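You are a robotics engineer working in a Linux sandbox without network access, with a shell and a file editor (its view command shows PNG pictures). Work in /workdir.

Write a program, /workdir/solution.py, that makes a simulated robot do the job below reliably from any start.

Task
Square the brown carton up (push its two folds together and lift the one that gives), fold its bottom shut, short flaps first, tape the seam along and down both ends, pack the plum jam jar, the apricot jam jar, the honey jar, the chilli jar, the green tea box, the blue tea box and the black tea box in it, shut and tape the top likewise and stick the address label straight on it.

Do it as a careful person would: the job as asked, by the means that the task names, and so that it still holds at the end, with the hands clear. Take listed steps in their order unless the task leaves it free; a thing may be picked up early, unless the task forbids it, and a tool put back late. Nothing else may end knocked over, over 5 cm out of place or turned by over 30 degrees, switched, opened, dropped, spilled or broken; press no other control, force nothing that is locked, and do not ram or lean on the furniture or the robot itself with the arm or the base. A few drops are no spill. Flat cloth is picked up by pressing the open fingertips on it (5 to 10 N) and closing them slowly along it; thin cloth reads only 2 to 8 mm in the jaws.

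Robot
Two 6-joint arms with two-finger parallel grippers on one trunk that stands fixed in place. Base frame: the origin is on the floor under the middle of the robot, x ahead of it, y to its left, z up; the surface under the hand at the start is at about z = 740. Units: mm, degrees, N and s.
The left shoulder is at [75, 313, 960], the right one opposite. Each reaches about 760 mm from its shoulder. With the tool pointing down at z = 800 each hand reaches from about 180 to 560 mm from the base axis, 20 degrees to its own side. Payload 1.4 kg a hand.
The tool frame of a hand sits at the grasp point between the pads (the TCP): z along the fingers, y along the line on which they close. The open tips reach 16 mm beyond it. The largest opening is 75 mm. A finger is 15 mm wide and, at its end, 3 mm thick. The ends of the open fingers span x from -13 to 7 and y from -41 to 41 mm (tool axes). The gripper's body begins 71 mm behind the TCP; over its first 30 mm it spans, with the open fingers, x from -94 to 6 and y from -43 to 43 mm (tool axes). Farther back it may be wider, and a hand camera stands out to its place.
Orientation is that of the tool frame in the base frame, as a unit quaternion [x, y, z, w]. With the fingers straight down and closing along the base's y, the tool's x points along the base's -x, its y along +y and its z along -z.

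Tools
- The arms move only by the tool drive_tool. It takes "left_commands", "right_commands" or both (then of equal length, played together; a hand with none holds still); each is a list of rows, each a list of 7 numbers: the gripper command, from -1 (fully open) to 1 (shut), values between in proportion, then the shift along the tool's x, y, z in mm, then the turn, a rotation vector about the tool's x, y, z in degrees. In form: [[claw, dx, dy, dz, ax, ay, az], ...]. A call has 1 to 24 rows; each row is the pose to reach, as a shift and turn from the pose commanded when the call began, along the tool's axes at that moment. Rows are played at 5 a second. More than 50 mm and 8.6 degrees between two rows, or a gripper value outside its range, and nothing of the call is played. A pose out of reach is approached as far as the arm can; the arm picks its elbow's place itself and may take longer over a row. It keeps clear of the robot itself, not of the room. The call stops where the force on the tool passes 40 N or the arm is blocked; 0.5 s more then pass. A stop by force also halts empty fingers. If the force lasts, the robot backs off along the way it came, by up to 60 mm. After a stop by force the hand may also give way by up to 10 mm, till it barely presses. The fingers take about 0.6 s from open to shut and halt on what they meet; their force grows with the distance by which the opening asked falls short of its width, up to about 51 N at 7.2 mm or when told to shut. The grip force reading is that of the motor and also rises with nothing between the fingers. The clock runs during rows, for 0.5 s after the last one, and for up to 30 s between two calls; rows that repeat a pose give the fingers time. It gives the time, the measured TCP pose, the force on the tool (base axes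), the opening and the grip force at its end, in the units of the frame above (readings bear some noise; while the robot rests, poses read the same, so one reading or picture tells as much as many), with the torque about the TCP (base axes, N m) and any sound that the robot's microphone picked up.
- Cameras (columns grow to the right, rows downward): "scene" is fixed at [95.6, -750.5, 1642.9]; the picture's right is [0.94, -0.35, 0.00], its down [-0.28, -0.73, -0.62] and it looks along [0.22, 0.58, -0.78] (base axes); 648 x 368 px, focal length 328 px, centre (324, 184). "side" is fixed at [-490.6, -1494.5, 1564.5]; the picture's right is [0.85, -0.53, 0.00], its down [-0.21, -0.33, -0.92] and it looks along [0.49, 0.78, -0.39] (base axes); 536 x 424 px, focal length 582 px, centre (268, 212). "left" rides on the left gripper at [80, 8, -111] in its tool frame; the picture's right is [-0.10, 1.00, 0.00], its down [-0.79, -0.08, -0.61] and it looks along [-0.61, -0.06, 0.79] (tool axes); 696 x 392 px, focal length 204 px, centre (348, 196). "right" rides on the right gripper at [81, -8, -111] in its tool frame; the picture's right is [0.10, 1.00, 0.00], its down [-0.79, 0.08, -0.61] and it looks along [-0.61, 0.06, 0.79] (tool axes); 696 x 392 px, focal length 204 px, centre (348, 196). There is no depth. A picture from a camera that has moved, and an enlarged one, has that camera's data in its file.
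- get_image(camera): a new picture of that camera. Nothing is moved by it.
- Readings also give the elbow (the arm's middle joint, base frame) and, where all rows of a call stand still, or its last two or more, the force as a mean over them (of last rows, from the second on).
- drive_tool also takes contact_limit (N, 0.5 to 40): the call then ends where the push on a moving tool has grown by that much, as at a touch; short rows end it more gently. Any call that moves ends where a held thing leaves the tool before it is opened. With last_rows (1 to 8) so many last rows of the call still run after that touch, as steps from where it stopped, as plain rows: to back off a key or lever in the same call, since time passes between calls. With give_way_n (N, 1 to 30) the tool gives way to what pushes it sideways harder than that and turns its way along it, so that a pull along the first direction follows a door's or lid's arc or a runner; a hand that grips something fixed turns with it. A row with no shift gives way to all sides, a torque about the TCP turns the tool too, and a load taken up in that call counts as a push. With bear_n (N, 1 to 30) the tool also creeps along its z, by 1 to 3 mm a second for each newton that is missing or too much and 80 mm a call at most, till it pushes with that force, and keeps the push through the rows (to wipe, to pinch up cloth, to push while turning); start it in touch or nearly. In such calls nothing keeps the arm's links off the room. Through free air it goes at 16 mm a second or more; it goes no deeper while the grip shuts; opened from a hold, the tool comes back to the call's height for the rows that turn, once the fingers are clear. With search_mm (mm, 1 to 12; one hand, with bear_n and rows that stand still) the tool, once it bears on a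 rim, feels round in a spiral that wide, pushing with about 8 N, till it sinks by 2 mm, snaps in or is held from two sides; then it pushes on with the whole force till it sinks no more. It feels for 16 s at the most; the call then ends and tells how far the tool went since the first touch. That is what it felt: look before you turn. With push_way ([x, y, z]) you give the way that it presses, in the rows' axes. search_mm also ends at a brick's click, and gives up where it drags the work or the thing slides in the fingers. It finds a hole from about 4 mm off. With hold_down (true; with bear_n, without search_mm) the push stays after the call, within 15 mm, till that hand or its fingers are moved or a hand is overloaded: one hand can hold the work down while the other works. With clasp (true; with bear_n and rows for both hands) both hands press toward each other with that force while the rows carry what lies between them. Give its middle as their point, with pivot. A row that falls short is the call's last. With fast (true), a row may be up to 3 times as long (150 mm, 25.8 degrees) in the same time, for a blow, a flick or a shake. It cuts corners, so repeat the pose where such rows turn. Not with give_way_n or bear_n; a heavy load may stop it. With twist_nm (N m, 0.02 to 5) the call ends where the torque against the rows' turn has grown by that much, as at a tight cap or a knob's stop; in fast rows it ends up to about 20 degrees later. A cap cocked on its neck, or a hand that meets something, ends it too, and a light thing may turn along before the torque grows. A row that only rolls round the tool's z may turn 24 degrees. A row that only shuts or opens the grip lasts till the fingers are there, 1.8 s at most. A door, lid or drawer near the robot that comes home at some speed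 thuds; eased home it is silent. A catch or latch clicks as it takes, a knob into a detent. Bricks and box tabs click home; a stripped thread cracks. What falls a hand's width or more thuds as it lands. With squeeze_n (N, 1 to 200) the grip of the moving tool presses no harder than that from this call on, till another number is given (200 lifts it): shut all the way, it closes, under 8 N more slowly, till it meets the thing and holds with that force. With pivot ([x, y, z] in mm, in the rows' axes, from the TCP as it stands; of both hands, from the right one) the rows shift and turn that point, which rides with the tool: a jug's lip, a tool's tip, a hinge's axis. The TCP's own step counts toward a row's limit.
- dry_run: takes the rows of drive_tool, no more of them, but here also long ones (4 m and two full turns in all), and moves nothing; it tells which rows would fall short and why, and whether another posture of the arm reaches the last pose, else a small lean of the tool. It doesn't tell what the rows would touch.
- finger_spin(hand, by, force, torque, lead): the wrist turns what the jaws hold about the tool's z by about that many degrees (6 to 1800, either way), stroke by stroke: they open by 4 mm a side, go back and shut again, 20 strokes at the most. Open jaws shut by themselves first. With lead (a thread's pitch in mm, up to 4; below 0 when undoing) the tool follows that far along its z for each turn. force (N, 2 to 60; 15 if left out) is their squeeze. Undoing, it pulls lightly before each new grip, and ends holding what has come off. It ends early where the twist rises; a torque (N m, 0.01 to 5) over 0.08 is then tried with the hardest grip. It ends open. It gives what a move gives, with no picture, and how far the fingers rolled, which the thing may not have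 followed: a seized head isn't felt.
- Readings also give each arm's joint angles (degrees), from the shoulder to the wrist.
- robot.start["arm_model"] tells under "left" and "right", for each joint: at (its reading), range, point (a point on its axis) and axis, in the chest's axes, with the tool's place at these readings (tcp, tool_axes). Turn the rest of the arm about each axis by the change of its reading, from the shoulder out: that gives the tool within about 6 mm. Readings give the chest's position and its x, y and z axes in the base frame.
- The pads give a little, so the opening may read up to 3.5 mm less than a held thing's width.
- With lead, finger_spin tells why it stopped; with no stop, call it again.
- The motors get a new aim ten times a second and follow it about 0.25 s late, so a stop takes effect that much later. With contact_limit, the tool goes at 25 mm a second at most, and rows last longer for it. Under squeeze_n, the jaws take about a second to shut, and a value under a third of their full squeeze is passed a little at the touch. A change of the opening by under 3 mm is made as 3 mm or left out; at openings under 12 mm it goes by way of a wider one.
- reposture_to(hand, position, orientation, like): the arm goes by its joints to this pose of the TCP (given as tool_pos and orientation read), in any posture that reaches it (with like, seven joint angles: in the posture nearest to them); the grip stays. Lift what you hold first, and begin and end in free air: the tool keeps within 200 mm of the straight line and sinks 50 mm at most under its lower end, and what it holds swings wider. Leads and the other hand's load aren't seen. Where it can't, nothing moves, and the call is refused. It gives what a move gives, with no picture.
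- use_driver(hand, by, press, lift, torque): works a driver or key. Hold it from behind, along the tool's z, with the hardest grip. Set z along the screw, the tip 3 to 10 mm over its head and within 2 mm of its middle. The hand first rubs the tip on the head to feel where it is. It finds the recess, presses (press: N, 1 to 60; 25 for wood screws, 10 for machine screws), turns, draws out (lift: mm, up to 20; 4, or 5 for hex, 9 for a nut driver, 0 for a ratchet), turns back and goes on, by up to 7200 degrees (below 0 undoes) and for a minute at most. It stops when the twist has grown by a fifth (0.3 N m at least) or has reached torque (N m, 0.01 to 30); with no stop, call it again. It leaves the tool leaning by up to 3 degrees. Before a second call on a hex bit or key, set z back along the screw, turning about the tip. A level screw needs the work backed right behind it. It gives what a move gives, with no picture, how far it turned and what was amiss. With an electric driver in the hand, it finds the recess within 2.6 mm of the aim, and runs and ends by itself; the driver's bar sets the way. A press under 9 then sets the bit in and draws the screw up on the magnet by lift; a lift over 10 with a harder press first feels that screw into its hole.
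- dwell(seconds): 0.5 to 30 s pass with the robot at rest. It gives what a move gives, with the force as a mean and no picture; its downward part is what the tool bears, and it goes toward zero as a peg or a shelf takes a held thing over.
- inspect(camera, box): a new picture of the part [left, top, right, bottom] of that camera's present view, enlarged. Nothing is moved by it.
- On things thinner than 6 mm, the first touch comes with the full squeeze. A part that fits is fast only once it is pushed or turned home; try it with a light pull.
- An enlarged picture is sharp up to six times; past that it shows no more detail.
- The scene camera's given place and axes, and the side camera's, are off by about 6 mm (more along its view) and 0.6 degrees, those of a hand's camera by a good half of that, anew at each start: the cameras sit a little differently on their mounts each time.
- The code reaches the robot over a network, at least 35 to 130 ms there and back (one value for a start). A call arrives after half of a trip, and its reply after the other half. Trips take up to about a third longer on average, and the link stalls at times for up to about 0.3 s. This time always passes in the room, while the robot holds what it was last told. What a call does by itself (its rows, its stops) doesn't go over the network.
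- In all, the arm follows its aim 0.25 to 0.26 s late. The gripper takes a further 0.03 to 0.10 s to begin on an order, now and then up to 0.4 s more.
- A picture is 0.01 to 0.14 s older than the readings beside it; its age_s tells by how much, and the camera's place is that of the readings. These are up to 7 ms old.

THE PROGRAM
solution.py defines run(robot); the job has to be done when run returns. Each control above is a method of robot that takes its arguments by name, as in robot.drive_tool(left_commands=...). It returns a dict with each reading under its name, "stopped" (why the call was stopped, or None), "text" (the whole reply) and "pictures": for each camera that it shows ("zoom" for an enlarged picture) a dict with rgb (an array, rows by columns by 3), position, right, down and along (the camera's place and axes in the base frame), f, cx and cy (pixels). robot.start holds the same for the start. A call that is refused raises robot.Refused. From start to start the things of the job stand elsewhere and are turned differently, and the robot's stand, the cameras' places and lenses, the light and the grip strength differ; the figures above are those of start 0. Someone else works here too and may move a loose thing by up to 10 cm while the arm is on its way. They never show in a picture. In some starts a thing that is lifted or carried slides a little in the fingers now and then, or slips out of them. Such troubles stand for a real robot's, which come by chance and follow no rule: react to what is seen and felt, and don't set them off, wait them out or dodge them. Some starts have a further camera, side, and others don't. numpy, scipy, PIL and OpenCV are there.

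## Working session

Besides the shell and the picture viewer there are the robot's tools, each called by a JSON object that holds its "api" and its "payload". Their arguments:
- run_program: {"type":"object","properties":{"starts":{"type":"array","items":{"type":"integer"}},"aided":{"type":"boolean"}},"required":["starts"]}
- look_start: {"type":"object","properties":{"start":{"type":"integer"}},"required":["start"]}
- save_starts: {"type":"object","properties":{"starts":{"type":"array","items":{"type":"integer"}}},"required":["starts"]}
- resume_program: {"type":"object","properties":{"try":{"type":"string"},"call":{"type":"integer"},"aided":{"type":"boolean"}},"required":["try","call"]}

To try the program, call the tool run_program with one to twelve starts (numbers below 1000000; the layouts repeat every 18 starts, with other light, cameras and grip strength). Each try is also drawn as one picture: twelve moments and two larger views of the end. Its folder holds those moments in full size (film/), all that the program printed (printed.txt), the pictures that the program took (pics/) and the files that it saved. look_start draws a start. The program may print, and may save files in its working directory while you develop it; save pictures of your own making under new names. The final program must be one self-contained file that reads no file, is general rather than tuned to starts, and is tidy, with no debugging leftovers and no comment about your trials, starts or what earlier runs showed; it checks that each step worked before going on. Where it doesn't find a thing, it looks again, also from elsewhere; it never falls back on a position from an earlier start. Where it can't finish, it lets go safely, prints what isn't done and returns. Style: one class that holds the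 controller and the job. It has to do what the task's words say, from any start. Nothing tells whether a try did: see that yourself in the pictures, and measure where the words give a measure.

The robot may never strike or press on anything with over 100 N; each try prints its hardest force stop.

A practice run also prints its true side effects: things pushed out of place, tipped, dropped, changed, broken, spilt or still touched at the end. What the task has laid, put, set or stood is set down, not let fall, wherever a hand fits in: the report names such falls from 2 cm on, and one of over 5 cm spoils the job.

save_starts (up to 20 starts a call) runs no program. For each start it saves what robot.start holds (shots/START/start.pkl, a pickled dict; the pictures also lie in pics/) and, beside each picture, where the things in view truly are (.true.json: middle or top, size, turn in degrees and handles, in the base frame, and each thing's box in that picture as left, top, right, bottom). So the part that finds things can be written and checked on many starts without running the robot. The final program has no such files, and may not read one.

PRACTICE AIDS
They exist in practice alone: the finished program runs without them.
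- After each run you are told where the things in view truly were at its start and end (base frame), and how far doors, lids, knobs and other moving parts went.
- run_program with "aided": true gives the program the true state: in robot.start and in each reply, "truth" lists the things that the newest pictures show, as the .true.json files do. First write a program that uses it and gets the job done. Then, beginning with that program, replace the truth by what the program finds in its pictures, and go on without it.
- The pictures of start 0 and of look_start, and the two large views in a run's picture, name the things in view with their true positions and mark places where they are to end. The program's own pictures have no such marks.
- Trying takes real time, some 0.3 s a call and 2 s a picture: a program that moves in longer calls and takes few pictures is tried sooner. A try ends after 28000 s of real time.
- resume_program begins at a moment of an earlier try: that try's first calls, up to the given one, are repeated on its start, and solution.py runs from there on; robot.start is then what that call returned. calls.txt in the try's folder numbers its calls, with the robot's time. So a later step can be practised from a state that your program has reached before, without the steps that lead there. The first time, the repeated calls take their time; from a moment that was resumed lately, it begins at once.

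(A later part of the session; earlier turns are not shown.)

```bash
cd /workdir; ls; wc -l src/*.py
```

```text
pics
runs
shots
solution.py
src
start0
tools
view
   206 src/a_geometry.py
   177 src/b_image.py
   123 src/b_shapes.py
   154 src/b_work.py
   296 src/c_motion.py
    76 src/d_views.py
    99 src/dev.py
   167 src/e_sight.py
   207 src/f_goods.py
   301 src/g_carton.py
   158 src/h_tape.py
    87 src/i_label.py
    79 src/j_job.py
     4 src/z_run.py
  2134 total
```

```bash
cd /workdir; cat src/a_geometry.py src/b_work.py
```

```text
"""Make up a carton, pack seven goods in it, tape it shut and label it.

Units are mm, degrees, N and s. Poses are planned in a frame that the hand
cameras measure; the arms' readings are calibrated against it at the start.
"""
from collections import namedtuple
from contextlib import suppress
from itertools import cycle, product
from types import SimpleNamespace

import cv2
import numpy as np
from scipy.optimize import least_squares
from scipy.spatial.transform import Rotation

# ---------------------------------------------------------------- geometry

X, Y, Z = np.eye(3)
TABLE = 740.0
OPEN, SHUT = 75.0, 0.0

# A place of the tool: position, axes, opening (None keeps it) and the force that it is to exert.
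Pose = namedtuple("Pose", "p R grip force", defaults=(None, np.zeros(3)))
# A block: middle, axes and half sizes.
Block = namedtuple("Block", "p R half")


def vec(*values):
    return np.array(values, float)


def sin(angle):
    return np.sin(np.radians(angle))


def cos(angle):
    return np.cos(np.radians(angle))


def length(v):
    return np.linalg.norm(v, axis=-1)


def unit(v):
    return v / np.maximum(length(v), 1e-9)[..., None]


def heading(v):
    return np.degrees(np.arctan2(v[..., 1], v[..., 0]))


def level(angle):
    """The level direction with that heading."""
    return np.stack([cos(angle), sin(angle), np.zeros_like(angle, float)], -1)


def wrap(angle, period=360):
    return (angle + period / 2) % period - period / 2


def rot(axis, angle):
    return Rotation.from_rotvec(unit(axis) * np.radians(angle)[..., None]).as_matrix()


def rotvec(R):
    return Rotation.from_matrix(R).as_rotvec(degrees=True)


def frame(z, x):
    """Axes with the given z, and x as near as can be to the given one."""
    z = unit(z)
    x = unit(x - z * np.sum(z * x, -1, keepdims=True))
    return np.stack([x, np.cross(z, x), np.broadcast_to(z, x.shape)], -1)


def leaning(toward, angle, x=None):
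    """A tool that points down, its wrist leant toward a level direction."""
    return frame(-Z * cos(angle) - toward * sin(angle), toward if x is None else x)


def between(a, b, t):
    turn = Rotation.from_rotvec(rotvec(a.R.T @ b.R) * t, degrees=True).as_matrix()
    return Pose(a.p + (b.p - a.p) * t, a.R @ turn, b.grip, a.force + (b.force - a.force) * t)


def moved(pose, shift, **changes):
    return pose._replace(**{"p": pose.p + shift, "force": np.zeros(3), **changes})


def backed(pose, distance, **changes):
    """The pose drawn back along its fingers."""
    return moved(pose, -pose.R[:, 2] * distance, **changes)


def touching(point, R, grip=SHUT, force=0.0, normal=Z, span=0.0):
    """The pose in which the fingertips bear on the plane through a point and push into it."""
    corners = vec(*product((-6, 7), (-3 - span / 2, 3 + span / 2), (0,))) @ R.T
    return Pose(point - 16 * R[:, 2] - normal * (corners @ normal).min(), R, grip, -normal * force)


CUBE = vec(*product((-1, 1), repeat=3))


def corners(block, grow=0.0):
    return block.p + (CUBE * (block.half + grow)) @ block.R.T


def cylinder(radius, low, high, sides=16):
    ring = level(np.arange(sides) * 360 / sides) * radius
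    return np.vstack([ring + Z * low, ring + Z * high])


def gap(balls, block):
    """Distance of balls (x, y, z, radius) from a block, negative inside."""
    out = abs((balls[..., :3] - block.p) @ block.R) - block.half
    return length(np.maximum(out, 0)) + np.minimum(out.max(-1), 0) - balls[..., 3]


# ---------------------------------------------------------------- the arms

LOW = vec(-148, -88, 22, -88, 2, -118)
HIGH = vec(173, 118, 162, 88, 178, 118)
WRIST_TO_TCP = vec(43.9, 0, 166.3)
STIFFNESS = vec(80, 80, 80, 11, 10.5, 10)       # N m per radian
FRICTION = vec(.34, .88, .82, .75, .8, .7)      # by this a joint trails its command
PLAY = vec(-.13, 0, 0, -.06, -.15, -.22)        # by this a link trails its motor
SAG = vec(0, .45, .6, .5, -.5, 0)               # of the links, per unit of gravity load
DROOP = vec(0, 0, -.3, -.2, .5, 0)              # of the motors, likewise
PLATFORM = Block(vec(0, 0, 420), np.eye(3), vec(150, 420, 420))
MAST = Block(vec(-60, 0, 1200), np.eye(3), vec(60, 60, 600))
COLUMNS = [Block(vec(60, y, 900), np.eye(3), vec(50, 50, 70)) for y in (-300, 300)]


def shoulder(side):
    """side is 1 for the right arm and -1 for the left."""
    return vec(60, -300 * side, 960)


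def forward(side, q):
    """Tool position, tool axes and the chain (shoulder, elbow, bend, wrist, wrist centre)."""
    upper, fore, pitch = np.moveaxis(np.cumsum(q[..., 1:4], -1), -1, 0)
    out = level(side * q[..., 0])

    def along(angle):
        return out * sin(angle)[..., None] + Z * cos(angle)[..., None]

    top = shoulder(side) + 20 * out
    elbow = top + 264 * along(upper)
    bend = elbow + 60 * along(fore - 90) + 40 * along(fore)
    wrist = bend + 205 * along(fore)
    centre = wrist + 73.9 * along(pitch)
    angles = np.stack([side * q[..., 0], pitch, side * (q[..., 4] - 90)], -1)
    R = Rotation.from_euler("ZYX", angles, degrees=True).as_matrix() @ rot(Z, side * q[..., 5])
    return centre + R @ WRIST_TO_TCP, R, (top, elbow, bend, wrist, centre)


def inverse(side, p, R):
    centre = p - R @ WRIST_TO_TCP - shoulder(side)
    swing = heading(centre)
    L = rot(Z, -swing) @ R
    pitch = np.degrees(np.arctan2(L[..., 0, 2], L[..., 2, 2])) % 360
    out = length(centre[..., :2]) - 20 - 73.9 * sin(pitch)
    up = centre[..., 2] - 73.9 * cos(pitch)
    fore = np.hypot(60, 245)
    knee = np.degrees(np.arccos(np.clip((out ** 2 + up ** 2 - 264 ** 2 - fore ** 2) / (528 * fore), -1, 1)))
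    q2 = np.degrees(np.arctan2(out, up) - np.arctan2(fore * sin(knee), 264 + fore * cos(knee)))
    q3 = knee + np.degrees(np.arctan2(60, 245))
    q5 = 90 - side * np.degrees(np.arcsin(np.clip(L[..., 1, 2], -1, 1)))
    q6 = side * np.degrees(np.arctan2(L[..., 1, 0], L[..., 1, 1]))
    return np.stack([side * swing, q2, q3, pitch - q2 - q3, q5, q6], -1)


def slack(q):
    """Degrees left to the nearest joint limit."""
    return np.minimum(q - LOW, HIGH - q).min(-1)


def gravity(q):
    """The arm's own weight on each joint, in the units of SAG and DROOP."""
    upper, fore, pitch = np.moveaxis(np.cumsum(q[..., 1:4], -1), -1, 0)
    hand = 1.2 * sin(pitch) * (74 + 60 * sin(q[..., 4]))
    elbow = 1.8 * (245 * sin(fore) - 60 * cos(fore)) + hand
    none = np.zeros_like(hand)
    return np.stack([none, (792 * sin(upper) + elbow) / 1000, elbow / 1000, hand / 200,
                     cos(pitch) * cos(q[..., 4]), none], -1)


def yielding(side, q, force, point):
    """By how much each soft joint gives when the tool exerts a force at a point of its own."""
    p, R, _ = forward(side, q + np.vstack([np.zeros(6), np.eye(6) * .01]))
    work = (p + R @ point) @ force / 1000
    return np.degrees((work[1:] - work[0]) / np.radians(.01) / STIFFNESS)


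def hand_balls(side, width):
    """The hand in its tool frame, as convex groups of balls: two fingers, body, motor, camera."""
    finger = vec(*[(x, r, z, r) for z, r, xs in ((13, 2.5, (-4, 5)), (0, 4, (-12, -4, 3)),
                                                 (-20, 7, (-26, -13, 0)), (-40, 10, (-48, -25, -3)),
                                                 (-58, 13, (-80, -55, -30, -6))) for x in xs])
    finger[:, 1] += width / 2
    body = vec(*[(x, y, -82, 14) for x in (-80, -56, -32, -8) for y in (-29, 0, 29)])
    motor = vec(*[(-44, 0, z, 29) for z in (-114, -140, -166)])
    camera = vec((10, 0, -125, 8), (35, 0, -125, 8), (58, -5 * side, -125, 8), (81, -8 * side, -120, 16))
    return [finger, finger * (1, -1, 1, 1), body, motor, camera]


# ---------------------------------------------------------------- hand poses, in the frame of the thing worked on

DOWN = frame(-Z, -X)


def placed(pose, x, height=0.0):
    R = rot(Z, x[2])
    return Pose(R @ pose.p + (x[0], x[1], TABLE + height), R @ pose.R, pose.grip, R @ pose.force)


def tip(x, y, z, R, grip=SHUT, force=np.zeros(3)):
    """The pose with the fingertips at a point, none of their corners lower."""
    return touching(vec(x, y, z), R, grip)._replace(force=force)


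def fold_site(flat, share=1.0):
    """The hands work as far out along the flat carton's folds as keeps their cameras off the robot's platform."""
    need = max(325 - shifted(flat, -25, 214)[0], 350 - shifted(flat, -35, -217)[0])
    return shifted(flat, share * np.clip(need, 0, 50))


def brace(y, z, push=0, lean=32, x=-25):
    """The left fingers at the flat carton's left fold, leant so as to bear on its lower layer."""
    return tip(x, y, z, rot(X, -lean) @ DOWN, force=-push * Y)


def lifter(y, z, force=np.zeros(3), lean=12, x=-35):
    """The right fingers at its right fold."""
    return tip(x, y, z, rot(X, lean) @ rot(Y, -25) @ DOWN, force=force)


def lifting(angle, push, lean=1, off=0):
    """They push toward the left fold, at first upright so as to bear on the upper layer."""
    y, z = -35 - 170 * cos(angle), 170 * sin(angle) + 1
    return lifter(y - off, z, push * unit(vec(0, 205 - y, 4 - z)), np.interp(angle, (10, 18, 30), (lean, 12, 20)))


def overbending(angle, off=0):
    return lifter(-35 - 160 * cos(angle) - off, 160 * sin(angle), lean=20, x=-20)


def clasping(side, half, pitch, push=0, lean=42):
    """Shut fingers on a wall at y = half or -half, pointing ahead and down by the pitch."""
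    inward = side * Y
    R = frame(inward * sin(lean) + vec(cos(pitch), 0, -sin(pitch)) * cos(lean), vec(-sin(pitch), 0, -cos(pitch)))
    return Pose(-inward * half - 16 * R[:, 2], R, SHUT, inward * push)


# From here on heights count from the hinges of the long flaps.

def on_short_flap(out, angle, R, push, off, span, reach=60, x=0):
    way, normal = Z * cos(angle) - out * sin(angle), out * cos(angle) + Z * sin(angle)
    point = out * HALF_LONG + (x, 0, -3.5) + way * reach + normal * (1.75 + off)
    return touching(point, R, span, push, normal, span)


def astride(side, shear, grip, back=0):
    """A hand has the upper edge of the upright short flap on its side."""
    return backed(Pose(vec(0, -side * HALF_LONG, 68), rot(Z, shear) @ leaning(-X, 25), grip), back)


def left_flap(angle, push=0, off=0):
    return on_short_flap(Y, angle, leaning(Y, 40), push, off, 70, np.interp(angle, (15, 50), (70, 60)))


def right_flap(angle, push=0, off=0):
    """On the empty carton, with two fingertips far apart so that it keeps square."""
    R = leaning(-Y, np.interp(angle, (30, 100), (28, 12)), Y)
    return on_short_flap(-Y, angle, R, push, off, 70, np.interp(angle, (15, 50), (73, 60)))


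def right_top_flap(angle, push=0, off=0):
    return on_short_flap(-Y, angle, leaning(-X, 28), push, off, 0, 62, 16)


def keeping(angle, push=0, off=0):
    """The left hand keeps its short flap down and leaves room for the right hand."""
    return on_short_flap(Y, angle, leaning(Y, 58), push, off, 50, 56)


def wedge(angle, push=0, lift=0, grip=OPEN):
    """The open right hand holds both short flaps, one with each finger."""
    reach, bias = np.interp(angle, (65, 93), (70, 78)), np.interp(angle, (65, 93), (40, 45))
    return tip(16, reach * sin(angle) + bias - HALF_LONG, reach * cos(angle) - 1.7 + lift,
               leaning(-X, 20), grip, -push * Z)


HOVERING = moved(wedge(93, 0, 75, SHUT), -45 * Y)
NEAR, FAR = -1, 1


def pinching(flap, angle, grip=SHUT, push=0, back=0):
    """The left hand has the left end of a long flap between its fingers."""
    T = rot(Y, -flap * angle)
    pose = Pose(flap * HALF_WIDE * X + T @ vec(0, 103, 64), T @ leaning(Y, 73), grip)
    return backed(pose, back, force=-push * Z)


def holding(angle, push=0, lift=0):
    """The right hand keeps the near long flap down."""
    return tip(60 * sin(angle) - HALF_WIDE, -50, 1.7 + 60 * cos(angle) + lift, leaning(-X, 20), OPEN,
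               push * (X * cos(angle) - Z * sin(angle)))


def sweeping(flap, angle, push=0, lift=0, off=0):
    """One left finger turns a long flap; once both are shut, each finger holds one of them."""
    lean = np.interp(angle, (20, 54, 75), (55, 48, 36)) if flap == NEAR else 44
    x = flap * (HALF_WIDE - 62 * sin(angle) + (1.7 + off) * cos(angle) - 22.5)
    return tip(x, 94 if flap == NEAR else 60, 1.7 * sin(angle) + 62 * cos(angle) + lift, leaning(Y, lean), 45,
               -push * (Z * sin(angle) + flap * X * cos(angle)))


def anchoring(lift, push=0):
    """The left hand pins the carton down beside the seam."""
    return tip(68, 20, 1.7 + lift, leaning(level(30), 45, Y), force=-push * Z)


def dragging(grip, back=0):
    """The left hand has the upper edge of the upright far flap."""
    return backed(Pose(vec(HALF_WIDE, 30, 72), leaning(Y, 25), grip), back)


# The hand on the gun's handle, in the gun's frame: to move it about, and to tape with it.
MOVING_GRIP = Pose(vec(44, 0, -7), leaning(-X, 20))
TAPING_GRIP = Pose(vec(46, 0, -7), leaning(-X, 8, X))


def rolling(grip, y, z, rise, force=np.zeros(3)):
    """The hand when the roller's axis is at (y, z) over the seam and the handle rises toward +y."""
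    R = frame(-X, -Y * cos(rise) - Z * sin(rise))
    return Pose(vec(0, y, z) + R @ (grip.p - ROLLER), R @ grip.R, SHUT, force)


def on_label(x, z, pitch, grip=SHUT, aside=0, turn=0):
    """Fingertips that point along x and down by the pitch, one above the other."""
    R = frame(vec(cos(pitch), 0, -sin(pitch)), Y) @ rot(Y, turn)
    return Pose(vec(x, aside, z) - 16 * R[:, 2], R, grip)


def dabbing(x, z, push=0):
    return tip(x, 0, z, leaning(X, 30), 44, -push * Z)


def on_good(height, tilt, depth):
    """Fingers that reach a depth below the top of a standing thing, the wrist leant along its x."""
    R = leaning(X, tilt)
    return Pose(Z * (height - depth + 7 * cos(tilt)) - 9 * R[:, 2], R)


# Where the goods go in the carton, in the order of packing: x, y and the heading of the hand's x.
SLOTS = {"jar": ((48, -58, 0), (-48, -58, 180), (0, 91, 90), (48, 54, 0)),
         "tea": ((46, -2, 0), (-46, -2, 180), (-46, 52, 180))}
```

```bash
cd /workdir; cat src/b_image.py src/b_shapes.py
```

```text
# ---------------------------------------------------------------- pictures

def camera_axes(picture):
    return frame(vec(*picture["along"]), vec(*picture["right"]))


def project(view, points):
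    local = (points - view.p) @ view.R
    return view.middle + view.f * local[..., :2] / np.maximum(local[..., 2:], 5)


def sample(image, pixels, outside=0.0):
    """An image's values at an array of (column, row) places."""
    flat = np.clip(pixels.reshape(-1, 2) - .5, -9, 9999).astype(np.float32)
    grid = np.resize(flat, (len(flat) // 1000 + 1, 1000, 2)) if len(flat) else np.zeros((1, 1, 2), np.float32)
    values = cv2.remap(image, grid, None, cv2.INTER_LINEAR, borderValue=(outside,) * 3)
    return values.reshape(-1, *image.shape[2:])[:len(flat)].reshape(pixels.shape[:-1] + image.shape[2:])


def cover(view, parts, grow):
    """The pixels behind convex parts, each given by its corners."""
    mask = np.zeros(view.rgb.shape[:2], np.uint8)
    for part in parts:
        if ((part - view.p) @ view.R[:, 2]).max() > 5:
            cv2.fillConvexPoly(mask, cv2.convexHull(project(view, part).astype(np.int32)), 1)
    return cv2.dilate(mask, np.ones((2 * grow + 1,) * 2, np.uint8)).astype(np.float32)


def hiding(view, others, parts=None):
    """The pixels that the robot hides, and those other things that are not behind the given parts."""
    far = np.inf if parts is None else length(np.vstack(parts).mean(0) - view.p) + 20
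    return np.maximum(view.hidden, cover(view, [part for part in others if length(part.mean(0) - view.p) < far], 2))


# How much a pixel looks like each thing, from its colour as a share of the table's.
LOOKS = {
    "board": lambda r, g, b: (np.minimum(r - b, 2.5 * (g - b)) - 2 * np.maximum(r - 2.5 * b, 0)) / .28,
    "gold": lambda r, g, b: (np.minimum(r, g) - 1.2 * b) / .16,
    "red": lambda r, g, b: (r - 2 * g + b) / .35,
    "green": lambda r, g, b: (g - np.maximum(r, b)) / .1,
    "blue": lambda r, g, b: (b - np.maximum(r, g)) / .1,
    "black": lambda r, g, b: (.6 - g - np.minimum(3 * (abs(r - g) + abs(b - g)), .4)) / .25,
    "white": lambda r, g, b: (np.minimum(r, b) - .25) / .45,
    "tape": lambda r, g, b: (r - 2.2 * b) / (r + .1) / .45,
}


def look(view, name):
    return LOOKS[name](*np.moveaxis(view.colour, -1, 0))


def silhouette(view, parts, spacing=5):
    """Points on the outline of convex parts, as weights of their corners, and outward normals in the picture."""
    pixels = project(view, np.vstack(parts))
    weights, normals, hulls, first = [], [], [], 0
    for part in parts:
        a = first + cv2.convexHull(pixels[first:first + len(part)].astype(np.float32), returnPoints=False)[:, 0]
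        b, first = np.roll(a, -1), first + len(part)
        side = pixels[b] - pixels[a]
        outward = unit(side[:, ::-1] * (1, -1))
        hulls.append((outward, (outward * pixels[a]).sum(1)))
        ends = np.r_[0, np.cumsum(np.minimum(length(side), 500))]
        along = np.arange(spacing / 2, ends[-1], spacing)
        k = np.searchsorted(ends, along) - 1
        t = (along - ends[k]) / np.diff(ends)[k]
        mix = np.zeros((len(k), len(pixels)))
        mix[np.arange(len(k)), a[k]], mix[np.arange(len(k)), b[k]] = 1 - t, t
        weights.append(mix)
        normals.append(outward[k])
    weights, normals = np.vstack(weights), np.vstack(normals)
    points = weights @ np.vstack(parts)
    beside = project(view, points) + 2 * normals
    free = (points - view.p) @ view.R[:, 2] > 40
    for outward, offset in hulls:
        free &= (beside @ outward.T - offset).max(1) > 0
    return weights[free], normals[free]


def edges(view, image, hidden, parts, reach):
    """Where the picture shows the outline: weights, normals and pixels, and how many points were in view."""
    weights, normals = silhouette(view, parts)
    steps = np.arange(-reach - 2, reach + 2.1, .5)
    lines = project(view, weights @ np.vstack(parts))[:, None] + normals[:, None] * steps[:, None]
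    values, blind = sample(image, lines), sample(hidden, lines, 1.0) > 0
    drop = (values[:, :-6] - values[:, 6:]) * ~(blind[:, :-6] | blind[:, 6:])
    before, peak, after = drop[:, :-2], drop[:, 1:-1], drop[:, 2:]
    offsets = steps[4:-4] + .25 * (after - before) / np.maximum(2 * peak - before - after, 1e-6)
    merit = peak * (peak >= np.maximum(before, after)) * np.exp(-.5 * (steps[4:-4] / reach) ** 2)
    best, centre = (np.arange(len(merit)), merit.argmax(1)), len(steps) // 2
    seen = ~blind[:, centre - 3:centre + 4].any(1)
    found = seen & (merit[best] > .09)
    pixels = lines[:, centre] + normals * offsets[best][:, None]
    return weights[found], normals[found], pixels[found], seen.sum()


def fit(views, name, shape, guess, spread, others=(), reaches=(12, 7, 4, 3)):
    """Bring the outline of shape(x), a list of convex parts, onto the edges in the pictures.

    Gives x, its standard errors, and for each view the outline points that match and that are in view.
    """
    layers = [(view, look(view, name), hiding(view, others, shape(guess))) for view in views]
    x, spread = guess, vec(*spread)

    def misses(trial):
        points = np.vstack(shape(trial))
        return np.concatenate([((project(view, weights @ points) - pixels) * normals).sum(1)
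                               for view, (weights, normals, pixels, _) in zip(views, found)])

    for reach in reaches:
        found = [edges(*layer, shape(x), reach) for layer in layers]
        miss = misses(x)
        slopes = np.stack([misses(x + step) - miss for step in np.diag(spread / 1000)], 1) * 1000
        change = np.zeros(len(x))
        for scale in reach / vec(1, 2, 3, 4, 4, 4):
            trust = 1 / (1 + ((miss + slopes @ change) / scale) ** 2) / scale ** 2 / 4
            information = slopes.T * trust @ slopes + np.eye(len(x))
            change = -np.linalg.solve(information, slopes.T @ (trust * miss) + (x - guess) / spread)
        x = x + change * spread
    close = np.split(abs(misses(x)) < reaches[-1] / 1.5, np.cumsum([len(each[0]) for each in found])[:-1])
    matched, seen = vec(*map(np.sum, close)), vec(*[each[3] for each in found])
    return SimpleNamespace(x=x, errors=spread * np.sqrt(np.diag(np.linalg.inv(information))), matched=matched,
                           seen=seen, support=matched.sum() / (seen.sum() + 5))


def scan(views, name, shape, guess, span, yaws, others=(), step=8, count=1):
    """The best (x, score) for shape(x) within a span round a guess, at places well apart."""
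    shifts = vec(*product(*(np.arange(-side, side + 1, step) for side in span), (0,)))
    scores = np.zeros((len(yaws), len(shifts)))
    for view in views:
        hidden = hiding(view, others, shape(guess))
        image = cv2.GaussianBlur(np.clip(look(view, name), 0, 1), (0, 0), 1.5)
        for row, yaw in zip(scores, yaws):
            parts = shape(vec(*guess[:2], yaw, *guess[3:]))
            weights, normals = silhouette(view, parts, 2)
            few = np.linspace(0, len(weights), min(len(weights), 32), endpoint=False).astype(int)
            points, across = weights[few] @ np.vstack(parts), normals[few] @ view.R[:, :2].T * step * 1.2
            inner, outer = (project(view, shifts[:, None] + points + sign * across) for sign in (-1, 1))
            seen = (sample(hidden, inner, 1.0) + sample(hidden, outer, 1.0)) == 0
            row += ((sample(image, inner) - sample(image, outer)) * seen).sum(1) / 32 / len(views)
    best, places = scores.max(0), []
    for _ in range(count):
        k = best.argmax()
        places.append((vec(*(guess[:2] + shifts[k, :2]), yaws[scores[:, k].argmax()], *guess[3:]), best[k]))
        best[length(shifts - shifts[k]) < 3 * step] = -1
    return places


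def search(views, name, shape, guess, spread, others, span, turn, step):
    """The best fit within a span and a turn round a guess."""
    yaws = guess[2] + np.arange(-turn, turn + 1., 8)
    starts = [guess] + [x for x, _ in scan(views, name, shape, guess, (span, span), yaws, others, step, 2)]
    fits = [fit(views, name, shape, x, spread, others, 2 + step * vec(1, .6, .3, .2)) for x in starts]
    return max(fits, key=lambda one: one.matched.sum() * one.support)


GRID = np.stack(np.meshgrid(np.arange(100., 860, 5), np.arange(-740., 740, 5), TABLE, indexing="ij"), -1)[:, :, 0]


def carve(views, name, height, others=()):
    """A map over GRID of how well all pictures agree that a point at some height has a look."""
    total, weight = 0.0, .15
    for view in views:
        pixels = project(view, GRID + Z * height)
        seen = sample(hiding(view, others), pixels, 1.0) == 0
        seen = seen * np.minimum(350 / length(GRID - view.p), 1) ** 2
        total, weight = total + seen * np.clip(sample(look(view, name), pixels), 0, 1), weight + seen
    return total / weight


def peaks(chart, count):
    chart, places = cv2.GaussianBlur(chart, (0, 0), 2), []
    while len(places) < count and chart.max() > .2:
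        places.append(GRID.reshape(-1, 3)[chart.argmax()])
        chart[length(GRID - places[-1]) < 42] = 0
    return places


# ---------------------------------------------------------------- the things
# A place on the table is (x, y, yaw). The carton's own x runs across it, away from the robot,
# and its own y along it, to the left.

def place(parts, x):
    """Convex parts given in a thing's own frame, set on the table."""
    R = rot(Z, x[2])
    return [part @ R.T + (x[0], x[1], TABLE) for part in parts]


def block_at(x, middle, half):
    return Block(place([vec(*middle)], x)[0], rot(Z, x[2]), vec(*half))


def shifted(x, ahead, left=0.0, turn=0.0):
    """A place moved along its own axes."""
    return vec(*place([vec(ahead, left, 0)], x)[0][:2], x[2] + turn)


def flat_carton(x):
    """The upper faces of the flat carton."""
    def face(reach, *stations):
        return vec(*[(side * reach, y, z) for side in (-1, 1) for y, z in stations])

    return place([face(136.5, (-201.5, 13.5), (31.5, 13.5)), face(132.6, (38.5, 13.4), (201.5, 6.7)),
                  face(50.5, (-205, 13.5), (35, 13.5)), face(47, (35, 13.5), (205, 6.6)),
                  face(130, (20, 13.5), (50, 13))], x)


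# The opened carton's stances: its axes, the angle of the flaps at its own lower end, its middle's height.
Stance = namedtuple("Stance", "R lower height")
LYING = Stance(rot(Y, -90), 0, 88.5)
BOTTOM_UP = Stance(np.eye(3), 0, 136.5)
ON_END = Stance(rot(X, -90), 90, 123.5)
UPRIGHT = Stance(np.eye(3), 90, 52.3)
HALF_LONG, HALF_WIDE, HALF_HIGH = 121.7, 86.8, 50.5


def panels(x, stance):
    """Walls and flaps as blocks. x: place, shear, and the upper flaps' angles (left, right, near, far)."""
    across, blocks = level(x[3]), []
    walls = ((HALF_LONG * Y, across, HALF_WIDE, 47), (-HALF_LONG * Y, across, HALF_WIDE, 47),
             (-HALF_WIDE * across, Y, HALF_LONG, HALF_HIGH), (HALF_WIDE * across, Y, HALF_LONG, HALF_HIGH))
    for (middle, along, half, high), upper in zip(walls, x[4:]):
        out = unit(middle - along * (middle @ along))
        blocks.append((middle, (along, out, Z), (half + 1.7, 1.75, high)))
        for end, angle in ((Z, upper), (-Z, stance.lower)):
            way, normal = end * cos(angle) - out * sin(angle), end * sin(angle) + out * cos(angle)
            blocks.append((middle + end * high + way * 43, (along, normal, way), (half - 5.2, 1.75, 43)))
    R = rot(Z, x[2]) @ stance.R
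    centre = vec(x[0], x[1], TABLE + stance.height * (cos(x[3]) if stance is LYING else 1))
    return [Block(centre + R @ p, R @ np.stack(axes, 1), vec(*half)) for p, axes, half in blocks]


def carton_blocks(x, stance):
    return panels(x, stance) if stance else [block_at(x, (0, 0, 7), (137, 205, 7))]


def carton_shape(stance):
    return (lambda x: [corners(block) for block in panels(x, stance)]) if stance else flat_carton


def carton_at(x, shear=0, flaps=(0, 0, 0, 0)):
    return vec(*x[:3], shear, *flaps)


# How the upper flaps stand at the stages of folding, when no hand holds them.
FLAP_STAGES = (0, 0, 0, 0), (70, 70, 0, 0), (80, 80, 45, 0), (88, 88, 50, 50), (90, 90, 90, 90)

# The tape gun's frame lies in the middle of its handle, with x toward the roller.
GUN_HEIGHT, GUN_WEIGHT, GUN_CENTRE, ROLLER = 29.0, .45 * 9.81, vec(105, 15, 0), vec(231, -34, 0)
GUN_RED = [vec(*product((-65, 65), (-10, 10), (-11, 11))), cylinder(38, 24, 25) + (126, 28, 0)]
GUN_ROLL = cylinder(54, -23, 25, 32) + (126, 28, 0)
GUN_BALLS = vec(*[(x, 0, 0, 15) for x in (-55, -25, 5, 35, 65)], (185, -15, 0, 27), (222, -22, 0, 27),
                *[(126 + 30 * cos(a), 28 + 30 * sin(a), 0, 26) for a in range(0, 360, 60)])


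def gun_shape(x):
    return place([part + Z * GUN_HEIGHT for part in GUN_RED], x)


def gun_balls(places):
    """The gun's outline at each of N places."""
    middles = places[:, None] * (1, 1, 0) + GUN_BALLS[:, :3] @ rot(Z, places[:, 2]).transpose(0, 2, 1)
    return np.dstack([middles + Z * (TABLE + GUN_HEIGHT), np.broadcast_to(GUN_BALLS[:, 3], middles.shape[:2])])


def gun_blocks(x):
    return [block_at(x, (0, 0, 29), (65, 11, 13)), block_at(x, (126, 28, 29), (50, 50, 25)),
            block_at(x, (205, -20, 29), (38, 26, 27))]


# The label's free end points along its own -x.
LABEL, FEEDER_HEIGHT = vec(*product((-57, 57), (-38, 38), (0,))), 75.0


def label_shape(x):
    return place([LABEL + Z * FEEDER_HEIGHT], x)


# How many goods there are of each look, and their sizes as they stand and as they may lie.
GOODS = {"gold": 4, "green": 1, "blue": 1, "black": 1}
JAR = (vec(46, 46, 62), vec(62, 46, 46))
TEA = (vec(52, 40, 68), vec(68, 52, 40), vec(68, 40, 52))


def standing(good):
    return good.size[2] > good.size[0]


def good_block(good):
    return block_at(good.x, Z * good.size[2] / 2, good.size / 2 * ((.92, .92, 1) if good.look == "gold" else 1))


def good_shape(good):
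    """The shape function of a tea box, or of a jar's lid."""
    if good.look != "gold":
        part = (CUBE + Z) * good.size / 2
    else:
        part = cylinder(22, 53, 62) if standing(good) else cylinder(22, 22, 31) @ rot(Y, 90).T + Z * 23
    return lambda x: place([part + Z * good.floor], x)
```

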